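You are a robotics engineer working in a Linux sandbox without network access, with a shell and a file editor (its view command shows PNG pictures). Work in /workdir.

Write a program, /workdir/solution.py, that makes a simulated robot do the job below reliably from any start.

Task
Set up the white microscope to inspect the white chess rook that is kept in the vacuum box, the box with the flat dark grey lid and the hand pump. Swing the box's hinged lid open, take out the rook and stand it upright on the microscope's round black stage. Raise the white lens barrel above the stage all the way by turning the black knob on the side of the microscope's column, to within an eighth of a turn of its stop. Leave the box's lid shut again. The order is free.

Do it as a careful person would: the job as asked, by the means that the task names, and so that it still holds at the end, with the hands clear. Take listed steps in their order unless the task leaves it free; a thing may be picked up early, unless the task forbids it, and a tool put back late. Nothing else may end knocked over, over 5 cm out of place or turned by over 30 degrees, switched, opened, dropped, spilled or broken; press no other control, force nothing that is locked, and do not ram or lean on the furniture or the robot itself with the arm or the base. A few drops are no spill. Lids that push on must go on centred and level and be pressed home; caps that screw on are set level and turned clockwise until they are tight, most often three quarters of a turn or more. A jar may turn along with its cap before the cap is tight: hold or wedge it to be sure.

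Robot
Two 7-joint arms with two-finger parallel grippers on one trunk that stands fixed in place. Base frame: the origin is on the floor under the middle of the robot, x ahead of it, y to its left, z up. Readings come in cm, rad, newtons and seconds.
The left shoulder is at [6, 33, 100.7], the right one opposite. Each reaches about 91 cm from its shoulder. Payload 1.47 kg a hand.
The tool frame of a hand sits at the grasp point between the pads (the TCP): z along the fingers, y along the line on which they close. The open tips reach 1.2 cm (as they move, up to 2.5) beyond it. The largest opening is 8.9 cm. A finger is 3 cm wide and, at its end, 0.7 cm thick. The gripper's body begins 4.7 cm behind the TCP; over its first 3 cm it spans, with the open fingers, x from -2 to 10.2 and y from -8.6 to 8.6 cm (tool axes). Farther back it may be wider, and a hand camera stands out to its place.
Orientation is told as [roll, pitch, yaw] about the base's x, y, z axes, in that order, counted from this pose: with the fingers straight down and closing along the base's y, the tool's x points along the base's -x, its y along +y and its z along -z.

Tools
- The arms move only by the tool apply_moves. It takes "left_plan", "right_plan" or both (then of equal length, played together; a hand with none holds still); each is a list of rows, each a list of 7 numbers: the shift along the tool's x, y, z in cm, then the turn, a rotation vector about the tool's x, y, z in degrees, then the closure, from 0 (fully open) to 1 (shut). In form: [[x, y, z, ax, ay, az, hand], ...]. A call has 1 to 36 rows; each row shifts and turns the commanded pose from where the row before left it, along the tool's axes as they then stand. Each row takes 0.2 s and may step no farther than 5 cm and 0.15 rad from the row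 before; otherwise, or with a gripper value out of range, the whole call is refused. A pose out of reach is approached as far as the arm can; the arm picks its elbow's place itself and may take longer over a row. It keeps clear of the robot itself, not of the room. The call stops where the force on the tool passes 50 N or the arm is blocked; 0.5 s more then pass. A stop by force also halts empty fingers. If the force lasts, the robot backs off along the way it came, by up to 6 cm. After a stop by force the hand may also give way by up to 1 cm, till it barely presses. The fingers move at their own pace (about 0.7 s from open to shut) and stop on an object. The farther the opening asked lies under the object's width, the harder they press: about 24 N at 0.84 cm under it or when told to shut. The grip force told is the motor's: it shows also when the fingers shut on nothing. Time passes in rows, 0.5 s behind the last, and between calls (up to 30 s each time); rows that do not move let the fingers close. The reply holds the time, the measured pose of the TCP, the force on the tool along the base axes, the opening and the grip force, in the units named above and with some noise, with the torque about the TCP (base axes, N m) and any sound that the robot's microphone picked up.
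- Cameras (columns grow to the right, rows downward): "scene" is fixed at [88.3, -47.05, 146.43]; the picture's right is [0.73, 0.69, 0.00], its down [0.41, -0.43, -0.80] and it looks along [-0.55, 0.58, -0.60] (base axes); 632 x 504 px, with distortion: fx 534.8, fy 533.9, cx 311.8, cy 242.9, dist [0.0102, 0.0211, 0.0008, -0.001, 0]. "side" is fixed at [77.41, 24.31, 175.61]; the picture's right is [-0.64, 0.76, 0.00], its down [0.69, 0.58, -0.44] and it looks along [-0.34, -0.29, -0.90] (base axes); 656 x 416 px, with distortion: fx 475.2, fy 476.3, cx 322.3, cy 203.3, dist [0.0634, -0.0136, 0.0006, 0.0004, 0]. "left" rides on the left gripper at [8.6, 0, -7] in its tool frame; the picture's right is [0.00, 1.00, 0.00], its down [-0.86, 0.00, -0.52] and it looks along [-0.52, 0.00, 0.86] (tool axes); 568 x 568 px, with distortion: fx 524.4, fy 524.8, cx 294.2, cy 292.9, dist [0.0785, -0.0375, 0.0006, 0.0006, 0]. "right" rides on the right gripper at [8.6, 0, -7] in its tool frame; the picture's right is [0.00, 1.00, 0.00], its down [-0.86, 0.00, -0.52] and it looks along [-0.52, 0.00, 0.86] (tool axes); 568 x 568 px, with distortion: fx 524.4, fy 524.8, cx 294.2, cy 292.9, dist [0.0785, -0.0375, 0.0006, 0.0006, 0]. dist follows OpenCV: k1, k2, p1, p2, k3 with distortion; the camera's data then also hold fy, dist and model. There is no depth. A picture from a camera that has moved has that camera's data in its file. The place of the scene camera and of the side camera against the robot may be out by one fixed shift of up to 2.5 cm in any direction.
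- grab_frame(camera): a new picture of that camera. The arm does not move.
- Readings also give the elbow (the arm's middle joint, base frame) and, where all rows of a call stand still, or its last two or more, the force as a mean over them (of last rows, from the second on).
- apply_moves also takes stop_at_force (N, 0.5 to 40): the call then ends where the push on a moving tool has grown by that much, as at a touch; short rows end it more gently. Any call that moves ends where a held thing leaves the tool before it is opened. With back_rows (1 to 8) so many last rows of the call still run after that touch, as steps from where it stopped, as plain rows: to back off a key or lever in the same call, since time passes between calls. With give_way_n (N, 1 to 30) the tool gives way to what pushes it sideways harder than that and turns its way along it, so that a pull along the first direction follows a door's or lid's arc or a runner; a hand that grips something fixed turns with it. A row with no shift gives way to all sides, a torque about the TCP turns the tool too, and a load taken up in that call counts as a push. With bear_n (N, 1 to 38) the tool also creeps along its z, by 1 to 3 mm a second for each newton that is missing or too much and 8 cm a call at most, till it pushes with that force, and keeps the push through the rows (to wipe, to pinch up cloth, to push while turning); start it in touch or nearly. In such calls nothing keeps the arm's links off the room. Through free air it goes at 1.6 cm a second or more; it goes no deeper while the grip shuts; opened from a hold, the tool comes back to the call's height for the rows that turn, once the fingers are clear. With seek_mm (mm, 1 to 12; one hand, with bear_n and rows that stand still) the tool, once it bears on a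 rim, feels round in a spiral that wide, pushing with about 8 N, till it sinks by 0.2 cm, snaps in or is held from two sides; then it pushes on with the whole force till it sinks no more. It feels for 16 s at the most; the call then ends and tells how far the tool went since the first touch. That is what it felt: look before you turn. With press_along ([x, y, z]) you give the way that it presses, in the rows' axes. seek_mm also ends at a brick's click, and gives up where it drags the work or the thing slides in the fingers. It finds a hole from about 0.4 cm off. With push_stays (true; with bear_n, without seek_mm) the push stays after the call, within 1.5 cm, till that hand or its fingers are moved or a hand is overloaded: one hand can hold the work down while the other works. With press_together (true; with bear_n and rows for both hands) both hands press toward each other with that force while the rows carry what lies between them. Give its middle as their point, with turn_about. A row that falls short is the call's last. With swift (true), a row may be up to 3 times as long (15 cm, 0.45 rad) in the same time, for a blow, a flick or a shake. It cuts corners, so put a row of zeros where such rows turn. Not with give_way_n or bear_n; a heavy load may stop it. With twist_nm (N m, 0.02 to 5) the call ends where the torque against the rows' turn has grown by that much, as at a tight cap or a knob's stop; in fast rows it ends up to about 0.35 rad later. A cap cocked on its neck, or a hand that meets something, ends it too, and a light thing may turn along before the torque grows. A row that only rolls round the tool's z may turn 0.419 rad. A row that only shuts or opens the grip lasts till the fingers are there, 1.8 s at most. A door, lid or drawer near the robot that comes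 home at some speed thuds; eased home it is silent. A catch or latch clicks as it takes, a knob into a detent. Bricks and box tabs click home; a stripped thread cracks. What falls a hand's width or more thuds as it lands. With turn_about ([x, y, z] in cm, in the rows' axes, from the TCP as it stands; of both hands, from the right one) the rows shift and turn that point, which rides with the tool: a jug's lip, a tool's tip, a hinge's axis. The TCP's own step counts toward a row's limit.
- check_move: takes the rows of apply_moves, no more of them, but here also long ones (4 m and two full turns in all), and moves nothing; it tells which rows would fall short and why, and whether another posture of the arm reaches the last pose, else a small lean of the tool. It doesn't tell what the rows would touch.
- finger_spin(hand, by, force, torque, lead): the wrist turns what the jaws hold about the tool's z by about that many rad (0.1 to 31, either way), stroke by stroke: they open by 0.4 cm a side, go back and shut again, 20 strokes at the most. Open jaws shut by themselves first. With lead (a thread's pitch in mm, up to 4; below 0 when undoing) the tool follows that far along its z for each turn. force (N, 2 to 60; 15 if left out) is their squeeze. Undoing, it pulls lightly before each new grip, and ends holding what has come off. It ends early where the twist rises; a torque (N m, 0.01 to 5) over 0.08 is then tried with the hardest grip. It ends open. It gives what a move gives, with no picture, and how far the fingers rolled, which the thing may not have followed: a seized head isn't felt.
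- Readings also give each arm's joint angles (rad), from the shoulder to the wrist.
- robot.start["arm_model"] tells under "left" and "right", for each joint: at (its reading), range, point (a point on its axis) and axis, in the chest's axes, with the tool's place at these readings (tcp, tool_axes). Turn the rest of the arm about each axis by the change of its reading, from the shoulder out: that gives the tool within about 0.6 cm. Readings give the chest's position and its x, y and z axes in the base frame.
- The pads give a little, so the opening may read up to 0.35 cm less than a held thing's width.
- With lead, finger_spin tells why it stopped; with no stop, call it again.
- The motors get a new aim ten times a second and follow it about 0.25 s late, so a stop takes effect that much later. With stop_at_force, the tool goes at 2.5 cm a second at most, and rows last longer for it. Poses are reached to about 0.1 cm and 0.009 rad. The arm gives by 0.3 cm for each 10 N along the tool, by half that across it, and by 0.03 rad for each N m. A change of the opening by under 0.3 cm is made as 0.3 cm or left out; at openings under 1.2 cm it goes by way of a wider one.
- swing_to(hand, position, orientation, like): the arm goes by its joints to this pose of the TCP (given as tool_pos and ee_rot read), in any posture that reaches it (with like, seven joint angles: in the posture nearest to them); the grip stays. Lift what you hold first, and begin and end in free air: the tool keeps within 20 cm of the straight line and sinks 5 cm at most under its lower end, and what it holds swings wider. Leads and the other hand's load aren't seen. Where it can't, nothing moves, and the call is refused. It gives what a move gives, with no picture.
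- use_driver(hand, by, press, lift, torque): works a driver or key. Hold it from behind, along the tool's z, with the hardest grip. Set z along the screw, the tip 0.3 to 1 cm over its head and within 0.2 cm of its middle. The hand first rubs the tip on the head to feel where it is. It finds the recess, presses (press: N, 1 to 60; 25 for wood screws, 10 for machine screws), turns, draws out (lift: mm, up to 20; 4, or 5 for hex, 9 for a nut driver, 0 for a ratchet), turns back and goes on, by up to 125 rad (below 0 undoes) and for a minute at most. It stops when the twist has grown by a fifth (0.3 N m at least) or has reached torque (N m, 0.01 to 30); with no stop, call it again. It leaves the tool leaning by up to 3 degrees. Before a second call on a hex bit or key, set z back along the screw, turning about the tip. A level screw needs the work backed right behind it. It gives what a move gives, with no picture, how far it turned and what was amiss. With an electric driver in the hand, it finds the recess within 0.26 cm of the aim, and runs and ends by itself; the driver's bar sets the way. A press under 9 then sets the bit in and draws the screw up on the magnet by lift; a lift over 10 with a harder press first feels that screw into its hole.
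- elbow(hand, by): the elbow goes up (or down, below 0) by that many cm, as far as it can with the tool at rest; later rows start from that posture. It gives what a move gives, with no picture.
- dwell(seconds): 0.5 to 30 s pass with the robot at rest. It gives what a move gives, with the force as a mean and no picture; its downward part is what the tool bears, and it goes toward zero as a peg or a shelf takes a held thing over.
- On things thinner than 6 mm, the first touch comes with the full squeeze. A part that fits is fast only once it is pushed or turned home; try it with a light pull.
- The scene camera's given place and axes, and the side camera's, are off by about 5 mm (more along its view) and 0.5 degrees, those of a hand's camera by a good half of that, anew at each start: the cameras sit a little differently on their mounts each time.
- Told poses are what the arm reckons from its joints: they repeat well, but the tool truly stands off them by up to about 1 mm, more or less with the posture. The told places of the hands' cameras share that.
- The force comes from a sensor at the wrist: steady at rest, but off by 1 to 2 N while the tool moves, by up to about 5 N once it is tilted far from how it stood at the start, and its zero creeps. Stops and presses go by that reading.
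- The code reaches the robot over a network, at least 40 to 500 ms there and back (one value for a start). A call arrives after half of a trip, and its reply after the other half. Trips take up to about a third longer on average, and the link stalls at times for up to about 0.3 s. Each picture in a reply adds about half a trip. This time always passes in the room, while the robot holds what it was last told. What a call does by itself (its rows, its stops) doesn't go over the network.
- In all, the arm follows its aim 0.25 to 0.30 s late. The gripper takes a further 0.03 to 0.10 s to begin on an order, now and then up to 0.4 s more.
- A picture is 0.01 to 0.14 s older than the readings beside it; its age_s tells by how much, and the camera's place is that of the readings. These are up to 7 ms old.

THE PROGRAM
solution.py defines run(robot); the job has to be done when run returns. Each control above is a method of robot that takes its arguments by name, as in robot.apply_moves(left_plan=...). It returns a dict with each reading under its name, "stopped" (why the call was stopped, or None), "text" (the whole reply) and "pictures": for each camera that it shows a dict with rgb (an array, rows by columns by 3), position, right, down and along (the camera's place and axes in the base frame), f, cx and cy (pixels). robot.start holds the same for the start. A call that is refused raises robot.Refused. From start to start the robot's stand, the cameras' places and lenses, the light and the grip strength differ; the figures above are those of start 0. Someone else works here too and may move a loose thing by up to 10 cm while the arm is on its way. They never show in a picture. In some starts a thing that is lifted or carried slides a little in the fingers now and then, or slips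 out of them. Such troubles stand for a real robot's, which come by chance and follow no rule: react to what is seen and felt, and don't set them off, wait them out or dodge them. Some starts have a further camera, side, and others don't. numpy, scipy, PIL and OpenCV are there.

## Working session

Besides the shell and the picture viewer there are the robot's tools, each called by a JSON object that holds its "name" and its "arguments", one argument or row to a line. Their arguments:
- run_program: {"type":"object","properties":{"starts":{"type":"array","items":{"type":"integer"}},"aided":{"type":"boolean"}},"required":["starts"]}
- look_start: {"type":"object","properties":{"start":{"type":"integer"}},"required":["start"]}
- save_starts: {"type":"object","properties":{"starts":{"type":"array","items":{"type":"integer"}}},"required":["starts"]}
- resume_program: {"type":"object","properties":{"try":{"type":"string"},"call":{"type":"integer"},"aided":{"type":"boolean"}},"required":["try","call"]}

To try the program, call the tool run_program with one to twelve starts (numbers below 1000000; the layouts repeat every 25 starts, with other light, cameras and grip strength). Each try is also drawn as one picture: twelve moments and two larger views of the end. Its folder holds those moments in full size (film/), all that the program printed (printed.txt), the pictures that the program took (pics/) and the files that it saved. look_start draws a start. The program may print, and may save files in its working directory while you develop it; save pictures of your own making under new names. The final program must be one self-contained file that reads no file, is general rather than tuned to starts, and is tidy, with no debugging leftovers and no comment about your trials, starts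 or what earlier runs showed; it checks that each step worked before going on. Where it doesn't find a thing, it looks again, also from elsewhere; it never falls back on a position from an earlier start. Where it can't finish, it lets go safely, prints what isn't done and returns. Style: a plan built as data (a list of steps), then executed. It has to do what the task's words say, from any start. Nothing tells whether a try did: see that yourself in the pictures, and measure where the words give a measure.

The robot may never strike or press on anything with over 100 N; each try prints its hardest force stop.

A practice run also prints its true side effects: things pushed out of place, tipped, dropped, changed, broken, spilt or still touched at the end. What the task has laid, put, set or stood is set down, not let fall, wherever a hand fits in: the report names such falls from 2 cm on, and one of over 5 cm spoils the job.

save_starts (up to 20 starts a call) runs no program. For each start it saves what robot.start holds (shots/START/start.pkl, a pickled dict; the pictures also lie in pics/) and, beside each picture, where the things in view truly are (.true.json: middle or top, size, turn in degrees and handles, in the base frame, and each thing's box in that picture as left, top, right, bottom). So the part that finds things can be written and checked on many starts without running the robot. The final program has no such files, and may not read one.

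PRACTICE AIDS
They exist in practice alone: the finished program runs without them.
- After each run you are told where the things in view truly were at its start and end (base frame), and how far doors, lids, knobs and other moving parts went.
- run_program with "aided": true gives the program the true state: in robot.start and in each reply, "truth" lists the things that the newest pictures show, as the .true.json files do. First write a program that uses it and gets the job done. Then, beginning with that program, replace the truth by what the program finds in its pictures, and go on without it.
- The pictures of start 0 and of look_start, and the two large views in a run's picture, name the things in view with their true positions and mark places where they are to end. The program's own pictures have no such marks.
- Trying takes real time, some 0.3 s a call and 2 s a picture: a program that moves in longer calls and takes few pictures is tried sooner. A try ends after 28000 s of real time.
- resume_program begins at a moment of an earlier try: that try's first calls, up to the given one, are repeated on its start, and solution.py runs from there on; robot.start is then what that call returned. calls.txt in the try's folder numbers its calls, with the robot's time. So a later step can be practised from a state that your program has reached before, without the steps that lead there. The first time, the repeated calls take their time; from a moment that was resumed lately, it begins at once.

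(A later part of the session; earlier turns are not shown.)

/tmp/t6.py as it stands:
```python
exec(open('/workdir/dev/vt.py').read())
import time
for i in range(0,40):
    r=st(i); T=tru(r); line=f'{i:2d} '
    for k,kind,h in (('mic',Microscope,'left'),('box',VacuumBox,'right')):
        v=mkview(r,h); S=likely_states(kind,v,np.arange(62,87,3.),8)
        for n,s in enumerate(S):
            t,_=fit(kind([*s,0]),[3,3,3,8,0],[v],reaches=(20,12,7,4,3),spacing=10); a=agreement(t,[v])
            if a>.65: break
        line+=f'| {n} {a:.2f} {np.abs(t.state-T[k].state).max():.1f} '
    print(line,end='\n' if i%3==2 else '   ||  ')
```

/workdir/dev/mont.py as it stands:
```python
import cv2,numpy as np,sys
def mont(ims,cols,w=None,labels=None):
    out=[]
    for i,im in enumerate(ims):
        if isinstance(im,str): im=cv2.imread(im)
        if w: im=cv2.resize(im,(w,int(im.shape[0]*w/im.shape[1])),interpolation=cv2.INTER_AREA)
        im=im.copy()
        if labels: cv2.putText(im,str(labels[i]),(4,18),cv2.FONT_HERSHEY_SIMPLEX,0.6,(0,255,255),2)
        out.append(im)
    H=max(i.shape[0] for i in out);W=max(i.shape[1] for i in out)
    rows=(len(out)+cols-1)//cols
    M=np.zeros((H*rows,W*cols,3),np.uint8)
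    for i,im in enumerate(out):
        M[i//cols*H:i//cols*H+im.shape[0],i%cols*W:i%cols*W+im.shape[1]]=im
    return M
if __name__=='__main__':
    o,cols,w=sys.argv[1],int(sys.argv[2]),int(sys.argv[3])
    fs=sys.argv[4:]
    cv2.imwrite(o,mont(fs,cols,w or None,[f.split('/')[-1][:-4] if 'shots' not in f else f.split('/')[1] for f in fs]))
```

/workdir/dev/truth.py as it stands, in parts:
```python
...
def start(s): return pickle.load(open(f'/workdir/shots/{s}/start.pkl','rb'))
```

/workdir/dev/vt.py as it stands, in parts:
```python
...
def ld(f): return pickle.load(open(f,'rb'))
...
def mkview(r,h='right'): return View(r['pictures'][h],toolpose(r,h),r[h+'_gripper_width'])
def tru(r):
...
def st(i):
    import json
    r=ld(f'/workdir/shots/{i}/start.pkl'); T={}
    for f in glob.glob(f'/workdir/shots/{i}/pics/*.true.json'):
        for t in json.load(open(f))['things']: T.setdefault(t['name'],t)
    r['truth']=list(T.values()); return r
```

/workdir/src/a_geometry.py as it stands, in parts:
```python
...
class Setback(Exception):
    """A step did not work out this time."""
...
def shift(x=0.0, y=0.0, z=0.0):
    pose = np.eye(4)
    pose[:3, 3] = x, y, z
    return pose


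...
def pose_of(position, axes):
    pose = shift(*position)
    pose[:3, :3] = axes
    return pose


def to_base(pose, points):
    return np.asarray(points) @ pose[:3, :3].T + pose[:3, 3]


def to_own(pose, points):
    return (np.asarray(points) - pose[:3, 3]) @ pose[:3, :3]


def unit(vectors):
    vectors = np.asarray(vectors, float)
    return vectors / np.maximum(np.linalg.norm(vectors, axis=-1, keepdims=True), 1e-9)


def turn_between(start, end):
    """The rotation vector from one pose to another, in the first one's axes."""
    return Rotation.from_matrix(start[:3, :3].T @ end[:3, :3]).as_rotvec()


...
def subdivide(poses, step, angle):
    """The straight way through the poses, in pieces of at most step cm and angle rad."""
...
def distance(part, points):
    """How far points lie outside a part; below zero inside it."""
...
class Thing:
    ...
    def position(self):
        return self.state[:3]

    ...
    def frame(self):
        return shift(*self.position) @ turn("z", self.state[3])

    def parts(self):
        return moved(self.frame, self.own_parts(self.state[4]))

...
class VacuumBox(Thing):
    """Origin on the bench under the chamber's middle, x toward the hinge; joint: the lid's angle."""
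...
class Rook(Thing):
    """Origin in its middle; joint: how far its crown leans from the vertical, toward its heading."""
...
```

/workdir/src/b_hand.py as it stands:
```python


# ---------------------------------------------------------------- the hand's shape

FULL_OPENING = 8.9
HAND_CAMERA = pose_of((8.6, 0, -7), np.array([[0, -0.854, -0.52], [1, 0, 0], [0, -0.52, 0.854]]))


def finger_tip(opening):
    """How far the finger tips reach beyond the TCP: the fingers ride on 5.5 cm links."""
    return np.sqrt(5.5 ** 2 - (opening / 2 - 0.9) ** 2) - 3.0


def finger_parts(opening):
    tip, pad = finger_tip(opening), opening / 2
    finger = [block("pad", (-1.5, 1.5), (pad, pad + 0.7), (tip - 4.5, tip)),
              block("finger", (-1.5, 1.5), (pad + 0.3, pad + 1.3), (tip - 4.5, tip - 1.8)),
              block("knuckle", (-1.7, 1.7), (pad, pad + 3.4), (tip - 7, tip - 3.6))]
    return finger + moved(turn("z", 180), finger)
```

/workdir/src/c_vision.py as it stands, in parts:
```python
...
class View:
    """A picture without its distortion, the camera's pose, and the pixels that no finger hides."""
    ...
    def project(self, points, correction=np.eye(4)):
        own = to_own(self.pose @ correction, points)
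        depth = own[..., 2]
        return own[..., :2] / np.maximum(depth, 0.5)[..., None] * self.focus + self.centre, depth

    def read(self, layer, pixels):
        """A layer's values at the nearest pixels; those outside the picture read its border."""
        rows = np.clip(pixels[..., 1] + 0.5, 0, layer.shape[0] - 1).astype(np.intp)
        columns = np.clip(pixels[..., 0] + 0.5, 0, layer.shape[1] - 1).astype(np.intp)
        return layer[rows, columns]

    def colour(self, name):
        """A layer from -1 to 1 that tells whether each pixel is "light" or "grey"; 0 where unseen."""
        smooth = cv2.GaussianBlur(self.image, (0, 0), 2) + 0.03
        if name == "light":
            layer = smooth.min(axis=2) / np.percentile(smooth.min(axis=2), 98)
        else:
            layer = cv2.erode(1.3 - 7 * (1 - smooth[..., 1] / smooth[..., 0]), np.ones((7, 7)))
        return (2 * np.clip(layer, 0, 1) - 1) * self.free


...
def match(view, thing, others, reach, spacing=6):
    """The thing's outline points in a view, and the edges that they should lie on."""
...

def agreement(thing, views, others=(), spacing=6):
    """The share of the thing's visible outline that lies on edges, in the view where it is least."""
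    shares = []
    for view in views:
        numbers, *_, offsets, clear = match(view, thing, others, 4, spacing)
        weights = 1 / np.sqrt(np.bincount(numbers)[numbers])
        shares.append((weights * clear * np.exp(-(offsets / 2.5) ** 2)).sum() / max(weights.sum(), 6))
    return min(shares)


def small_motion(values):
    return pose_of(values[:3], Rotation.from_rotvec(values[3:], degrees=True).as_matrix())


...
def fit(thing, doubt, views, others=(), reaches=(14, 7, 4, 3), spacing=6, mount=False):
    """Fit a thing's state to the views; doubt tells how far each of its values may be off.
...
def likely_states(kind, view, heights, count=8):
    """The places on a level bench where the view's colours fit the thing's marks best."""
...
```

```bash
cd /workdir; cat > /tmp/t7.py <<'E'
exec(open('/workdir/dev/vt.py').read())
for i in list(range(0,40,3))+[25,34,35]:
    r=st(i); v=mkview(r); b=tru(r)['box']; sm=cv2.GaussianBlur(v.image,(0,0),2)+.03; red=1-sm[...,1]/sm[...,0]
    M=np.array(VacuumBox.MARKS,float); px=v.project(to_base(b.frame,M[:,:3]))[0]; val=v.read(red,px); ok=v.read(v.free,px)>0
    print(i,'button %.2f'%val[0],'grey',np.percentile(val[(M[:,3]>0)&ok],[10,50,90]),'bench',np.percentile(val[(M[:,3]==-1)&ok],[10,50,90]),'img',np.percentile(red[v.free>0],[20,35,50,65,80]))
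E
python /tmp/t7.py
```

```text
0 button 0.27 grey [0.02 0.04 0.04] bench [0.1  0.19 0.23] img [0.04 0.06 0.1  0.15 0.2 ]
3 button 0.43 grey [-0.04 -0.02 -0.02] bench [0.03 0.13 0.18] img [-0.02  0.02  0.05  0.1   0.15]
6 button 0.27 grey [0.03 0.04 0.04] bench [0.09 0.22 0.25] img [0.04 0.07 0.11 0.15 0.2 ]
9 button 0.38 grey [-0.01  0.02  0.02] bench [0.07 0.17 0.22] img [0.02 0.05 0.09 0.14 0.18]
12 button 0.43 grey [-0.01  0.01  0.01] bench [0.08 0.17 0.24] img [0.01 0.05 0.09 0.13 0.18]
15 button 0.26 grey [0.04 0.04 0.05] bench [0.09 0.2  0.25] img [0.05 0.07 0.1  0.14 0.2 ]
18 button 0.29 grey [-0.06 -0.04 -0.03] bench [0.03 0.16 0.21] img [-0.02  0.01  0.04  0.08  0.15]
21 button 0.23 grey [-0.02  0.01  0.01] bench [0.07 0.16 0.21] img [0.01 0.04 0.07 0.13 0.18]
24 button 0.30 grey [-0.02 -0.01 -0.01] bench [0.06 0.15 0.21] img [-0.01  0.02  0.07  0.13  0.17]
27 button 0.26 grey [-0.01  0.    0.01] bench [0.07 0.18 0.24] img [0.01 0.04 0.08 0.14 0.18]
30 button 0.33 grey [0.12 0.13 0.13] bench [0.19 0.29 0.33] img [0.13 0.17 0.2  0.24 0.28]
33 button 0.24 grey [0.02 0.03 0.03] bench [0.06 0.16 0.24] img [0.03 0.06 0.1  0.15 0.2 ]
36 button 0.17 grey [-0.09 -0.07 -0.06] bench [0.   0.1  0.16] img [-0.06 -0.02  0.02  0.07  0.12]
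39 button 0.31 grey [-0.03  0.    0.01] bench [0.06 0.16 0.22] img [0.01 0.05 0.08 0.12 0.17]
25 button 0.27 grey [-0.01  0.01  0.02] bench [0.06 0.11 0.2 ] img [0.01 0.04 0.07 0.11 0.16]
34 button 0.18 grey [-0.02 -0.01  0.  ] bench [0.07 0.14 0.24] img [0.   0.04 0.07 0.12 0.17]
35 button 0.38 grey [0.01 0.02 0.02] bench [0.08 0.19 0.24] img [0.02 0.06 0.09 0.15 0.2 ]
```

```bash
cd /workdir; python - <<'E'
s=open('src/c_vision.py').read()
s=s.replace('''            layer = cv2.erode(1.3 - 7 * (1 - smooth[..., 1] / smooth[..., 0]), np.ones((7, 7)))
''','''            coolness = smooth[..., 1] / smooth[..., 0]
            layer = cv2.erode(0.7 + 8 * (coolness - np.median(coolness[self.free > 0])), np.ones((7, 7)))
''')
open('src/c_vision.py','w').write(s)
E
python /tmp/t6.py | tr -s ' ' | cut -c1-150; python - <<'E'
import pickle,numpy as np
np.set_printoptions(suppress=True,precision=2)
r=pickle.load(open('/workdir/shots/0/start.pkl','rb')); print(list(r)); m=r['arm_model']['right']
print(np.array(m['point'])); print(np.array(m['axis'])); print(m['tcp'],m['tool_axes'])
Z=[]
for i in range(40):
    r=pickle.load(open(f'/workdir/shots/{i}/start.pkl','rb')); Z.append([*r['left_tool_pos'],*r['right_tool_pos'],*r['right_ee_rot'],*r['chest position']])
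print(np.min(Z,0)); print(np.max(Z,0))
E
ls runs/007_start3/film | head -20
```

```text
 0 | 0 0.93 0.2 | 0 0.90 0.2 || 1 | 0 0.93 0.2 | 0 0.88 0.4 || 2 | 0 0.92 0.4 | 0 0.87 0.5 
 3 | 0 0.94 0.4 | 0 0.89 0.9 || 4 | 0 0.93 0.5 | 0 0.91 0.6 || 5 | 0 0.90 0.7 | 0 0.91 0.7 
 6 | 0 0.93 0.3 | 0 0.89 0.5 || 7 | 0 0.93 0.3 | 0 0.88 0.3 || 8 | 0 0.86 0.3 | 0 0.87 0.5 
 9 | 0 0.94 0.4 | 0 0.90 0.6 || 10 | 0 0.94 0.5 | 0 0.84 1.5 || 11 | 0 0.94 0.4 | 0 0.86 0.6 
12 | 0 0.93 0.3 | 0 0.92 0.6 || 13 | 0 0.95 0.3 | 0 0.89 0.9 || 14 | 0 0.92 0.4 | 0 0.85 0.6 
15 | 0 0.93 0.6 | 0 0.85 0.8 || 16 | 0 0.95 0.6 | 0 0.84 0.4 || 17 | 0 0.93 0.1 | 0 0.86 0.7 
18 | 7 0.37 71.4 | 0 0.90 0.3 || 19 | 0 0.92 0.7 | 0 0.91 0.3 || 20 | 0 0.92 0.3 | 0 0.88 0.3 
21 | 0 0.92 0.4 | 0 0.88 0.8 || 22 | 0 0.93 0.3 | 0 0.89 0.5 || 23 | 0 0.94 0.5 | 0 0.88 0.7 
24 | 0 0.88 0.7 | 0 0.88 0.4 || 25 | 0 0.94 0.9 | 0 0.92 0.2 || 26 | 0 0.89 0.6 | 0 0.85 0.5 
27 | 0 0.93 0.3 | 0 0.88 0.2 || 28 | 0 0.94 0.5 | 0 0.86 0.3 || 29 | 0 0.94 0.3 | 0 0.88 0.9 
30 | 0 0.96 0.2 | 0 0.87 0.3 || 31 | 0 0.94 0.5 | 0 0.86 0.7 || 32 | 0 0.93 0.2 | 0 0.89 0.4 
33 | 0 0.94 0.2 | 0 0.88 0.8 || 34 | 0 0.93 0.2 | 0 0.82 1.0 || 35 | 0 0.86 0.6 | 0 0.86 0.8 
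36 | 0 0.90 0.4 | 0 0.89 0.4 || 37 | 0 0.96 0.5 | 0 0.87 1.0 || 38 | 0 0.93 0.5 | 0 0.87 0.5 
39 | 0 0.92 0.3 | 0 0.85 0.3 || 
['stopped', 'text', 'time_s', 'left_tool_pos', 'left_ee_rot', 'left_ft_force', 'left_ft_torque', 'left_gripper_width', 'left_grasp_force', 'left_joint angles', 'left_elbow', 'right_tool_pos', 'right_ee_rot', 'right_ft_force', 'right_ft_torque', 'right_gripper_width', 'right_grasp_force', 'right_joint angles', 'right_elbow', 'chest position', 'chest axes', 'pictures', 'arm_model']
[[  6.   -33.     0.  ]
 [  6.   -33.     0.  ]
 [  1.78 -40.51  28.01]
 [  5.74 -37.37  29.44]
 [ 30.8  -18.39  45.09]
 [ 30.8  -18.39  45.09]
 [ 36.75 -13.61  35.41]]
[[ 0.    0.    1.  ]
 [-0.87  0.49  0.  ]
 [-0.14 -0.26  0.96]
 [-0.64  0.76  0.11]
 [ 0.76  0.61  0.24]
 [-0.63  0.78  0.  ]
 [ 0.    0.   -1.  ]]
[36.78, -13.58, 20.43] [[-1.0, 0.0023, -0.0021], [0.0023, 1.0, 0.0024], [0.0021, 0.0024, -1.0]]
[ 29.23   3.65 121.06  25.32 -24.43 120.97  -0.    -0.    -0.    -0.03
  -0.02 100.68]
[ 52.97  14.19 131.27  37.03 -10.56 133.22   0.     0.     0.     0.02
   0.02 100.71]
00_0s.png
01_12s.png
02_28s.png
03_47s.png
04_60s.png
05_74s.png
06_87s.png
07_100s.png
08_112s.png
09_133s.png
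10_153s.png
11_168s.png
```

View /workdir/runs/007_start3/film.png

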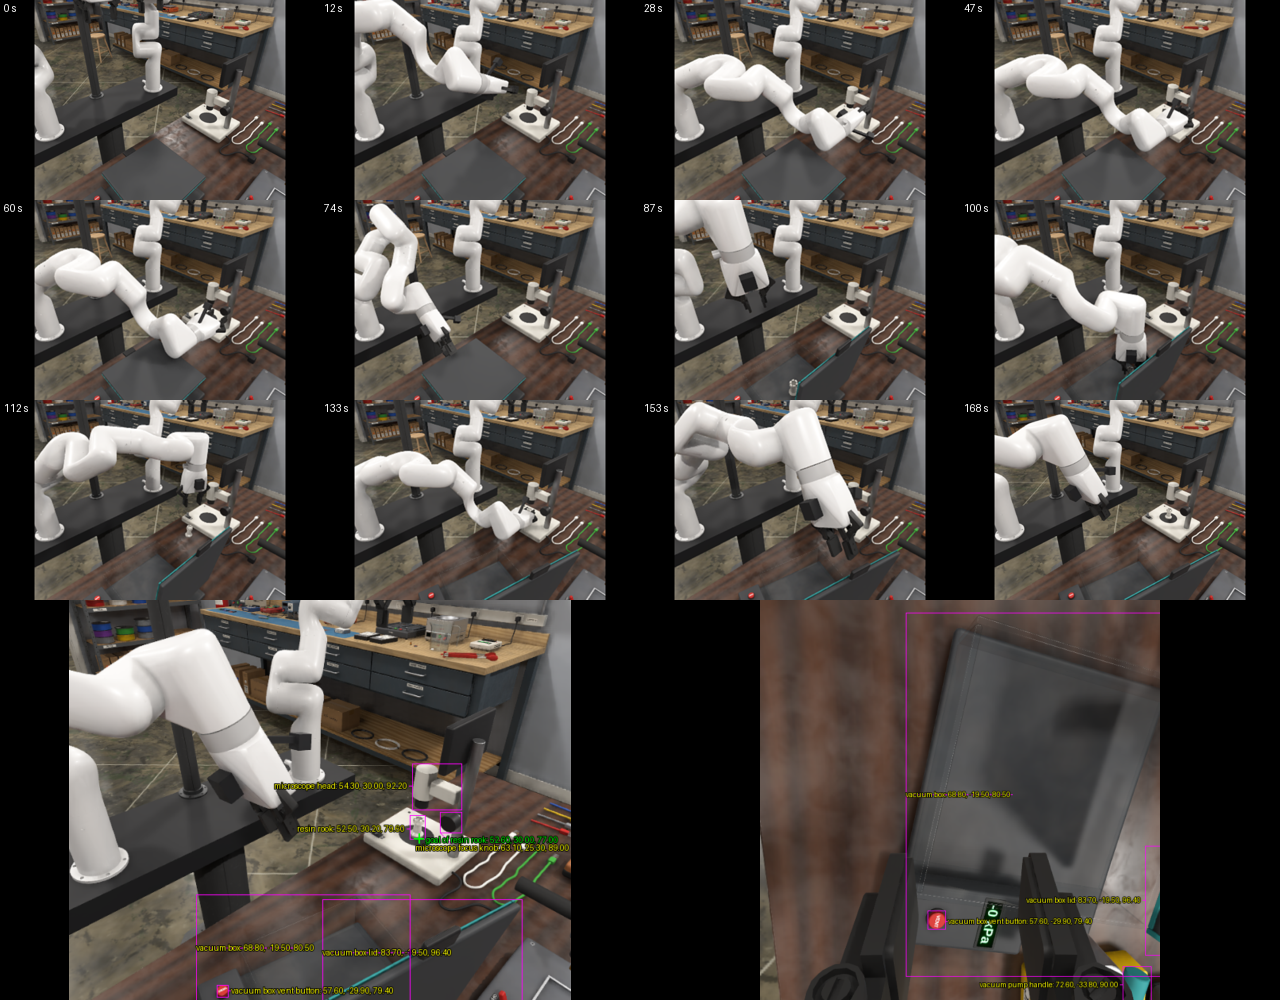

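```bash
cd /workdir; cat >> src/b_hand.py <<'E'


def chain(start, end, radius):
    """Balls (x, y, z, radius) that fill a rod."""
    count = int(np.linalg.norm(np.subtract(end, start)) / max(radius, 0.8)) + 2
    return [(*centre, radius) for centre in np.linspace(start, end, count)]


@lru_cache(maxsize=None)
def hand_balls(opening):
    """Balls that fill the fingers, the gripper's body, the camera and the wrist, in the tool's frame."""
    tip, pad = finger_tip(opening), opening / 2
    elbow = np.interp(opening, (0, 3, 5.5, 8.9), (4.4, 5.6, 6.6, 7.7)), min(-4.2, -2.4 - pad)
    finger = [ball for x in (-1.15, 0, 1.15)
              for ball in chain((x, pad + 0.35, tip - 0.35), (x, pad + 0.35, tip - 2), 0.35)]
    for x in (-0.7, 0.7):
        corners = [(x, pad + 0.7, tip - 2.6), (x, pad + 1.1, tip - 4.6), (x, pad + 2.6, tip - 6.1), (x, *elbow)]
        finger += [ball for start, end in zip(corners, corners[1:]) for ball in chain(start, end, 1.0)[:-1]]
    finger += chain((0, *elbow), (0, 3.5, -9.5), 1.5)
    body = (chain((0, -3, -6.5), (0, 3, -6.5), 2.3) + chain((0, -2, -9), (0, 2, -9), 3.3)
            + chain((0, -1.5, -12), (0, 1.5, -12), 3.9) + chain((0, 0, -19), (0, 0, -25), 4.5)
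            + chain((9, 0, -9), (3.8, 0, -12.5), 1.5) + [(9.5, 0, -8.2, 2.4), (0, 0, -16.5, 5.5)])
    return np.vstack([finger, np.multiply(finger, (1, -1, 1, 1)), body])
E
cat > src/d_arm.py <<'E'


# ---------------------------------------------------------------- planning the arm's way

LEAST_ROOM, TRAVEL_ROOM = 0.2, 2.0


def room(centres, radii, obstacles):
    """For each set of balls, the least distance to any obstacle."""
    return np.min([(distance(part, centres) - radii).min(axis=-1) for part in obstacles], axis=0)


def carried(tools, balls):
    return np.einsum("nij,kj->nki", tools[:, :3, :3], balls[:, :3]) + tools[:, None, :3, 3]


class Arm:
    """The right arm's kinematics and bulk.  All methods take many postures at once."""

    def __init__(self, start):
        model = start["arm_model"]["right"]
        chest = pose_of(start["chest position"], np.transpose(start["chest axes"]))
        self.axes = unit(model["axis"]) @ chest[:3, :3].T
        self.points = to_base(chest, model["point"])
        self.tool = chest @ pose_of(model["tcp"], np.transpose(model["tool_axes"]))
        self.zero = np.array(model["at"])
        self.low, self.high = np.transpose(model["range"])

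    def forward(self, postures):
        """The tool's pose, and a point on and the direction of each joint's axis."""
        motion, points, axes = np.tile(np.eye(4), (len(postures), 1, 1)), [], []
        for axis, point, angles in zip(self.axes, self.points, (postures - self.zero).T):
            points.append(motion[:, :3, :3] @ point + motion[:, :3, 3])
            axes.append(motion[:, :3, :3] @ axis)
            motion[:, :3, :3] = motion[:, :3, :3] @ Rotation.from_rotvec(angles[:, None] * axis).as_matrix()
            motion[:, :3, 3] = points[-1] - motion[:, :3, :3] @ point
        return motion @ self.tool, np.stack(points, axis=1), np.stack(axes, axis=1)

    def strain(self, postures):
        """Each joint's share in how awkward a posture is: near its limit, or with the elbow swung out."""
        return ((2 * postures - self.low - self.high) / (self.high - self.low)) ** 6 + 0.3 * postures ** 2 * np.eye(7)[2]

    def inverse(self, targets, postures, rounds, easing=0.0):
        """Postures near the given ones that reach the targets, and whether they do."""
        for _ in range(rounds):
            tools, points, axes = self.forward(postures)
            turning = Rotation.from_matrix(targets[..., :3, :3] @ tools[:, :3, :3].transpose(0, 2, 1)).as_rotvec()
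            error = np.hstack([(targets[..., :3, 3] - tools[:, :3, 3]) / 20, turning])
            effect = np.dstack([np.cross(axes, tools[:, None, :3, 3] - points) / 20, axes])
            wish = easing * (self.strain(postures - 0.01) - self.strain(postures + 0.01)) / 0.02
            rest = error - np.einsum("nji,nj->ni", effect, wish)
            normal = effect.transpose(0, 2, 1) @ effect + 1e-3 * np.eye(6)
            step = wish + (effect @ np.linalg.solve(normal, rest[..., None]))[..., 0]
            step /= np.maximum(np.abs(step).max(axis=1, keepdims=True) / 0.4, 1)
            postures = np.clip(postures + step, self.low + 0.08, self.high - 0.08)
        return postures, np.linalg.norm(error, axis=1) < 0.01

    def room(self, postures, balls, obstacles):
        tools, points, axes = self.forward(postures)
        corners = [to_each(tools, (0, 0, -24.7)), points[:, 5], points[:, 5] - 24 * axes[:, 4], points[:, 3]]
        links = np.concatenate([np.linspace(a, b, 7, axis=1) for a, b in zip(corners, corners[1:])], axis=1)
        radii = np.concatenate([balls[:, 3], np.repeat((4.7, 5.2, 6.0), 7)])
        return room(np.concatenate([carried(tools, balls), links], axis=1), radii, obstacles)

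    def rate(self, stroke, now, balls, obstacles):
        """The cost of the best posture from which the arm can follow a stroke, and that posture."""
        seeds = [now] + [(0.6, 0.6, 0, 1.5, twist, 1.0, roll) for twist in (-1.8, 0, 1.8) for roll in (-2, 0, 2)]
        postures, able = self.inverse(stroke[0], np.array(seeds, float), 30, easing=0.3)
        way = [postures]
        for pose in subdivide(stroke, 3, 0.2)[1:]:
            postures, reached = self.inverse(pose, postures, 3)
            able &= reached
            way.append(postures)
        options = [(np.inf, None)]
        for track in np.stack(way, axis=1)[able]:
            least = self.room(track, balls, obstacles).min()
            if least >= LEAST_ROOM:
                options.append((1 / min(least + 0.3, 2) + self.strain(track).sum(axis=1).max()
                                + 0.15 * np.abs(track[0] - now).sum(), track[0]))
        return min(options, key=lambda option: option[0])

    def choose(self, strokes, now, balls, obstacles):
        """The best of the strokes (lists of poses) and the posture to begin it in, or None."""
        rooms = [room(carried(np.array(subdivide(stroke, 2, 0.2)), balls), balls[:, 3], obstacles).min()
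                 for stroke in strokes]
        rated = [(*self.rate(stroke, now, balls, obstacles), stroke)
                 for stroke, least in zip(strokes, rooms) if least >= LEAST_ROOM]
        cost, posture, stroke = min(rated, key=lambda option: option[0], default=(np.inf, None, None))
        return (stroke, posture) if cost < np.inf else None

    def route(self, start, goal, balls, obstacles):
        """Postures that lead from start to goal with room to spare, or None."""
        detours = [(shares, shift(back * size, 0, up * size))
                   for size in (3, 6, 10, 15, 22, 30) for back, up in ((0, 1), (-0.7, 0.7), (-1, 0))
                   for shares in ((0.5,), (0.2, 0.8), (0, 0.5), (0.5, 1), (0, 0.5, 1))]
        for shares, aside in [((0.5,), np.eye(4)), *detours]:
            vias = start + np.outer(shares, goal - start)
            vias, reached = self.inverse(aside @ self.forward(vias)[0], vias, 12)
            stations = [start, *vias, goal]
            if reached.all() and self.is_clear(stations, balls, obstacles):
                return stations
        return None

    def is_clear(self, stations, balls, obstacles):
        track = np.vstack([stations[0]] + [between(a, b, 0.025) for a, b in zip(stations, stations[1:])])
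        rooms = self.room(track, balls, obstacles)
        gone = np.concatenate([[0], np.cumsum(np.linalg.norm(np.diff(track, axis=0), axis=1))])
        wanted = np.minimum(rooms[0] + 3 * gone, rooms[-1] + 3 * (gone[-1] - gone)) - 0.2
        return bool(np.all(rooms >= np.minimum(wanted, TRAVEL_ROOM)))


def to_each(poses, point):
    return poses[:, :3, :3] @ point + poses[:, :3, 3]


def between(start, end, step):
    """Postures from behind start up to end, no joint turning by more than step from one to the next."""
    return np.linspace(start, end, int(np.abs(end - start).max() / step) + 2)[1:]


# ---------------------------------------------------------------- driving a hand

FINGERS_DOWN = np.diag([-1.0, 1.0, -1.0])


class Hand:
    """One hand of the robot, with its latest readings."""

    def __init__(self, robot, side):
        self.robot, self.side, self.readings = robot, side, robot.start
        self.asked = FULL_OPENING if self.opening > FULL_OPENING - 0.3 else self.opening
        self.camera_seat = np.eye(4)

    def reading(self, name):
        return np.array(self.readings[f"{self.side}_{name}"], float)

    @property
    def pose(self):
        axes = Rotation.from_euler("xyz", self.reading("ee_rot")).as_matrix() @ FINGERS_DOWN
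        return pose_of(self.reading("tool_pos"), axes)

    @property
    def posture(self):
        return self.reading("joint angles")

    @property
    def opening(self):
        return float(self.reading("gripper_width"))

    def play(self, steps, **stops):
        rows = [[*map(float, step), float(1 - self.asked / FULL_OPENING)] for step in steps]
        for first in range(0, len(rows), 36):
            self.readings = self.robot.apply_moves(**{f"{self.side}_plan": rows[first:first + 36]}, **stops)
            if self.readings["stopped"]:
                return True
        return False

    def feel(self, *poses, step=2.5, angle=0.12, **stops):
        """Move straight through the poses; tell whether something ended the move early."""
        way = subdivide([self.pose, *poses], step, angle)
        return self.play([(*to_own(a, b[:3, 3]), *np.degrees(turn_between(a, b))) for a, b in zip(way, way[1:])],
                         **stops)

    def move(self, *poses, **pace):
        self.feel(*poses, **pace)
        self.check_arrival(poses[-1])

    def swing(self, pose, posture):
        orientation = Rotation.from_matrix(pose[:3, :3] @ FINGERS_DOWN).as_euler("xyz")
        self.readings = self.robot.swing_to(hand=self.side, position=pose[:3, 3].tolist(),
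                                            orientation=orientation.tolist(), like=posture.tolist())
        self.check_arrival(pose)

    def check_arrival(self, pose):
        if self.readings["stopped"] or gap(self.pose, pose) > 1:
            raise Setback(f"the hand did not get where it should ({self.readings['stopped'] or 'out of reach'})")

    def grip(self, opening):
        if opening != self.asked:
            self.asked = opening
            self.play(np.zeros((2, 6)))

    def view(self, picture=None):
        view = View(picture or self.robot.grab_frame(camera=self.side)["pictures"][self.side], self.pose, self.opening)
        view.pose = view.pose @ self.camera_seat
        return view
E
cat >> src/c_vision.py <<'E'


SURE, FAIRLY_SURE = 0.75, 0.55


def best_fit(guesses, doubt, view, others=(), reaches=(14, 7, 4, 3), least=FAIRLY_SURE):
    """The guess that agrees best with the view once it is fitted, or None if none agrees well."""
    best = None
    for guess in guesses:
        thing, _ = fit(guess, doubt, [view], others, reaches)
        share = agreement(thing, view, others)
        if share > least:
            least, best = share, thing
        if share > SURE:
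            break
    return best


def search(kind, view, heights, setting=0.0):
    """Find the microscope or the box anywhere in a view, on a bench of one of these heights."""
    guesses = [kind([*state, setting]) for state in likely_states(kind, view, heights)]
    return best_fit(guesses, (3, 3, 3, 8, 0), view, reaches=(20, 12, 7, 4, 3), least=0.68)


def light_blobs(view, height, count):
    """Places at this height where the view shows something small and lighter than what is around it."""
    cell = 0.25
    grid = np.stack(np.meshgrid(np.arange(20, 100, cell), np.arange(-65, 65, cell), height, indexing="ij"), -1)[:, :, 0]
    pixels = view.project(grid)[0]
    level = np.sqrt(view.read(view.image.min(axis=2), pixels))
    surround = cv2.morphologyEx(level, cv2.MORPH_OPEN, cv2.getStructuringElement(cv2.MORPH_ELLIPSE, (19, 19)))
    blob = cv2.GaussianBlur((level - surround) * view.read(view.free, pixels), (0, 0), 0.9 / cell)
    peaks = (blob == cv2.dilate(blob, np.ones((13, 13)))) & (blob > 0.03)
    return grid[peaks][np.argsort(-blob[peaks])[:count]]
E
python - <<'E'
s=open('/workdir/src/c_vision.py').read()
a=s.index('def agreement'); b=s.index('def small_motion')
s=s[:a]+'''def agreement(thing, view, others=()):
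    """The share of the thing's visible outline that lies on edges; small parts count for more than their length."""
    numbers, *_, offsets, clear = match(view, thing, others, 4)
    weights = 1 / np.sqrt(np.bincount(numbers)[numbers])
    return (weights * clear * np.exp(-(offsets / 2.5) ** 2)).sum() / max(weights.sum(), 6)


'''+s[b:]
open('/workdir/src/c_vision.py','w').write(s)
E
cat > /tmp/t8.py <<'E'
exec(open('/workdir/dev/vt.py').read())
import time
SE={'007_start2':[0.11,-0.23,-0.12,0.07,-0.06,-0.24],'007_start3':[-0.14,-0.04,-0.29,0.72,0.21,0.27],'005_start0':[-0.13,0.35,0.,0.34,-0.05,-0.06],'005_start1':[-0.06,-0.22,-0.09,-0.22,0.25,-0.2],'006_start0':[-0.13,0.35,0.,0.34,-0.05,-0.06]}
for d,ns in [('007_start2','box2 rook_above lost'),('007_start3','box2 rook_above stood side_pre placed mic4'),('005_start0','rook0 rook1 rook_above'),('005_start1','rook0 rook1'),('006_start0','stood side12 side6')]:
  for n in ns.split():
    r=ld(f'/workdir/runs/{d}/{n}.pkl'); v=mkview(r); T=tru(r); v.pose=v.pose@small_motion(SE[d])
    if 'rook' not in T: print(d,n,'no truth'); continue
    t=T['rook']; oth=[p for k in ('mic','box') if k in T for p in T[k].parts()]
    t0=time.time(); B=light_blobs(v,t.position[2],6); out=[]
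    for b in B:
        f,_=fit(Rook([*b,0,0]),(1.5,1.5,0,0,0),[v],oth,spacing=4); s=agreement(f,v,oth)
        ly=max(agreement(fit(Rook([*b[:2],b[2]-1.05,h,90]),(1.5,1.5,0,25,0),[v],oth,spacing=4)[0],v,oth) for h in range(0,360,45))
        out.append('%.1f>%.2f %.2f/%.2f'%(np.linalg.norm(b-t.position),np.linalg.norm(f.position-t.position),s,ly))
    print(d,n,' | '.join(out),'%.1fs'%(time.time()-t0))
E
python /tmp/t8.py
```

```text
007_start2 box2 17.1>17.47 0.35/0.24 | 0.1>0.03 0.84/0.50 | 26.3>26.59 0.48/0.79 | 24.1>24.23 0.21/0.30 | 17.8>17.98 0.35/0.45 | 8.4>9.38 0.22/0.26 2.8s
007_start2 rook_above 0.8>0.96 0.28/0.35 | 8.5>8.59 0.06/0.21 | 11.2>10.95 0.07/0.15 | 6.8>6.49 0.11/0.21 | 14.2>14.02 0.13/0.19 | 16.5>16.45 0.17/0.47 3.6s
007_start2 lost 2.7>2.62 0.36/0.46 | 2.2>1.74 0.36/0.76 | 35.1>35.88 0.40/0.65 | 33.4>34.27 0.00/0.34 | 28.5>28.54 0.27/0.56 | 36.5>36.80 0.00/0.33 3.3s
007_start3 box2 16.9>17.53 0.22/0.24 | 0.2>0.05 0.86/0.48 | 24.0>24.26 0.13/0.23 | 25.6>25.00 0.41/0.77 | 18.0>17.69 0.43/0.41 | 23.2>23.26 0.31/0.41 3.1s
007_start3 rook_above 0.7>0.12 0.88/0.31 | 10.8>10.99 0.12/0.25 | 8.9>9.05 0.06/0.09 | 7.4>6.90 0.10/0.19 | 8.3>8.37 0.45/0.34 | 15.2>15.75 0.07/0.16 4.0s
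007_start3 stood 0.4>0.08 0.83/0.32 | 19.4>19.49 0.18/0.41 | 28.7>30.17 0.38/0.58 | 7.6>7.71 0.10/0.47 | 20.9>20.14 0.32/0.43 | 17.4>17.24 0.29/0.49 3.5s
007_start3 side_pre 1.4>1.22 0.32/0.38 | 9.3>8.50 0.20/0.49 | 11.6>11.33 0.16/0.34 | 48.4>47.83 0.44/0.70 | 34.3>34.81 0.36/0.55 | 26.1>27.32 0.37/0.47 3.8s
007_start3 placed 7.0>6.85 0.11/0.25 | 7.7>7.56 0.10/0.22 | 1.7>1.70 0.25/0.32 | 4.2>4.13 0.18/0.31 | 7.7>8.13 0.15/0.23 | 7.6>7.60 0.00/0.18 4.2s
007_start3 mic4 2.2>3.03 0.46/0.47 | 21.1>21.13 0.41/0.67 | 8.5>8.30 0.20/0.37 | 7.0>6.59 0.15/0.30 | 41.1>42.18 0.35/0.70 | 17.2>16.79 0.07/0.41 3.0s
005_start0 rook0 17.8>18.25 0.06/0.17 | 26.8>26.84 0.00/0.01 | 0.9>0.07 0.81/0.54 | 16.6>16.58 0.14/0.28 | 18.1>18.19 0.24/0.45 | 14.5>14.41 0.25/0.50 3.1s
005_start0 rook1 1.5>1.34 0.35/0.48 | 14.6>15.08 0.46/0.43 | 16.0>15.67 0.55/0.76 | 12.4>12.79 0.14/0.34 | 13.9>14.14 0.05/0.21 | 9.8>9.40 0.02/0.14 3.5s
005_start0 rook_above 18.2>19.05 0.31/0.19 | 1.0>0.80 0.30/0.27 | 8.5>8.82 0.04/0.21 | 17.3>17.25 0.26/0.23 | 9.7>9.97 0.19/0.19 | 6.6>6.97 0.01/0.03 3.8s
005_start1 rook0 17.6>17.84 0.06/0.17 | 0.9>0.04 0.82/0.46 | 17.9>17.93 0.22/0.42 | 14.7>14.98 0.21/0.52 | 19.4>19.33 0.01/0.29 | 20.5>21.29 0.08/0.20 3.0s
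005_start1 rook1 1.3>1.26 0.32/0.45 | 14.8>14.31 0.49/0.27 | 16.0>16.62 0.44/0.62 | 10.3>10.08 0.35/0.35 | 12.6>12.18 0.13/0.26 | 13.5>13.95 0.11/0.23 3.5s
006_start0 stood 0.4>0.17 0.89/0.32 | 21.6>20.78 0.23/0.58 | 12.2>12.24 0.13/0.15 | 12.8>13.44 0.44/0.37 | 13.0>12.95 0.16/0.43 | 29.5>30.13 0.22/0.40 3.4s
006_start0 side12 6.6>6.49 0.10/0.17 | 15.1>15.54 0.29/0.35 | 18.2>19.76 0.49/0.23 | 25.5>23.94 0.34/0.45 | 17.0>15.32 0.15/0.11 | 4.3>5.13 0.30/0.34 4.0s
006_start0 side6 20.9>19.60 0.41/0.21 | 2.5>2.68 0.12/0.23 | 27.3>26.33 0.36/0.52 | 15.1>14.93 0.21/0.33 | 12.3>13.18 0.22/0.29 | 20.2>19.90 0.35/0.57 4.3s
```

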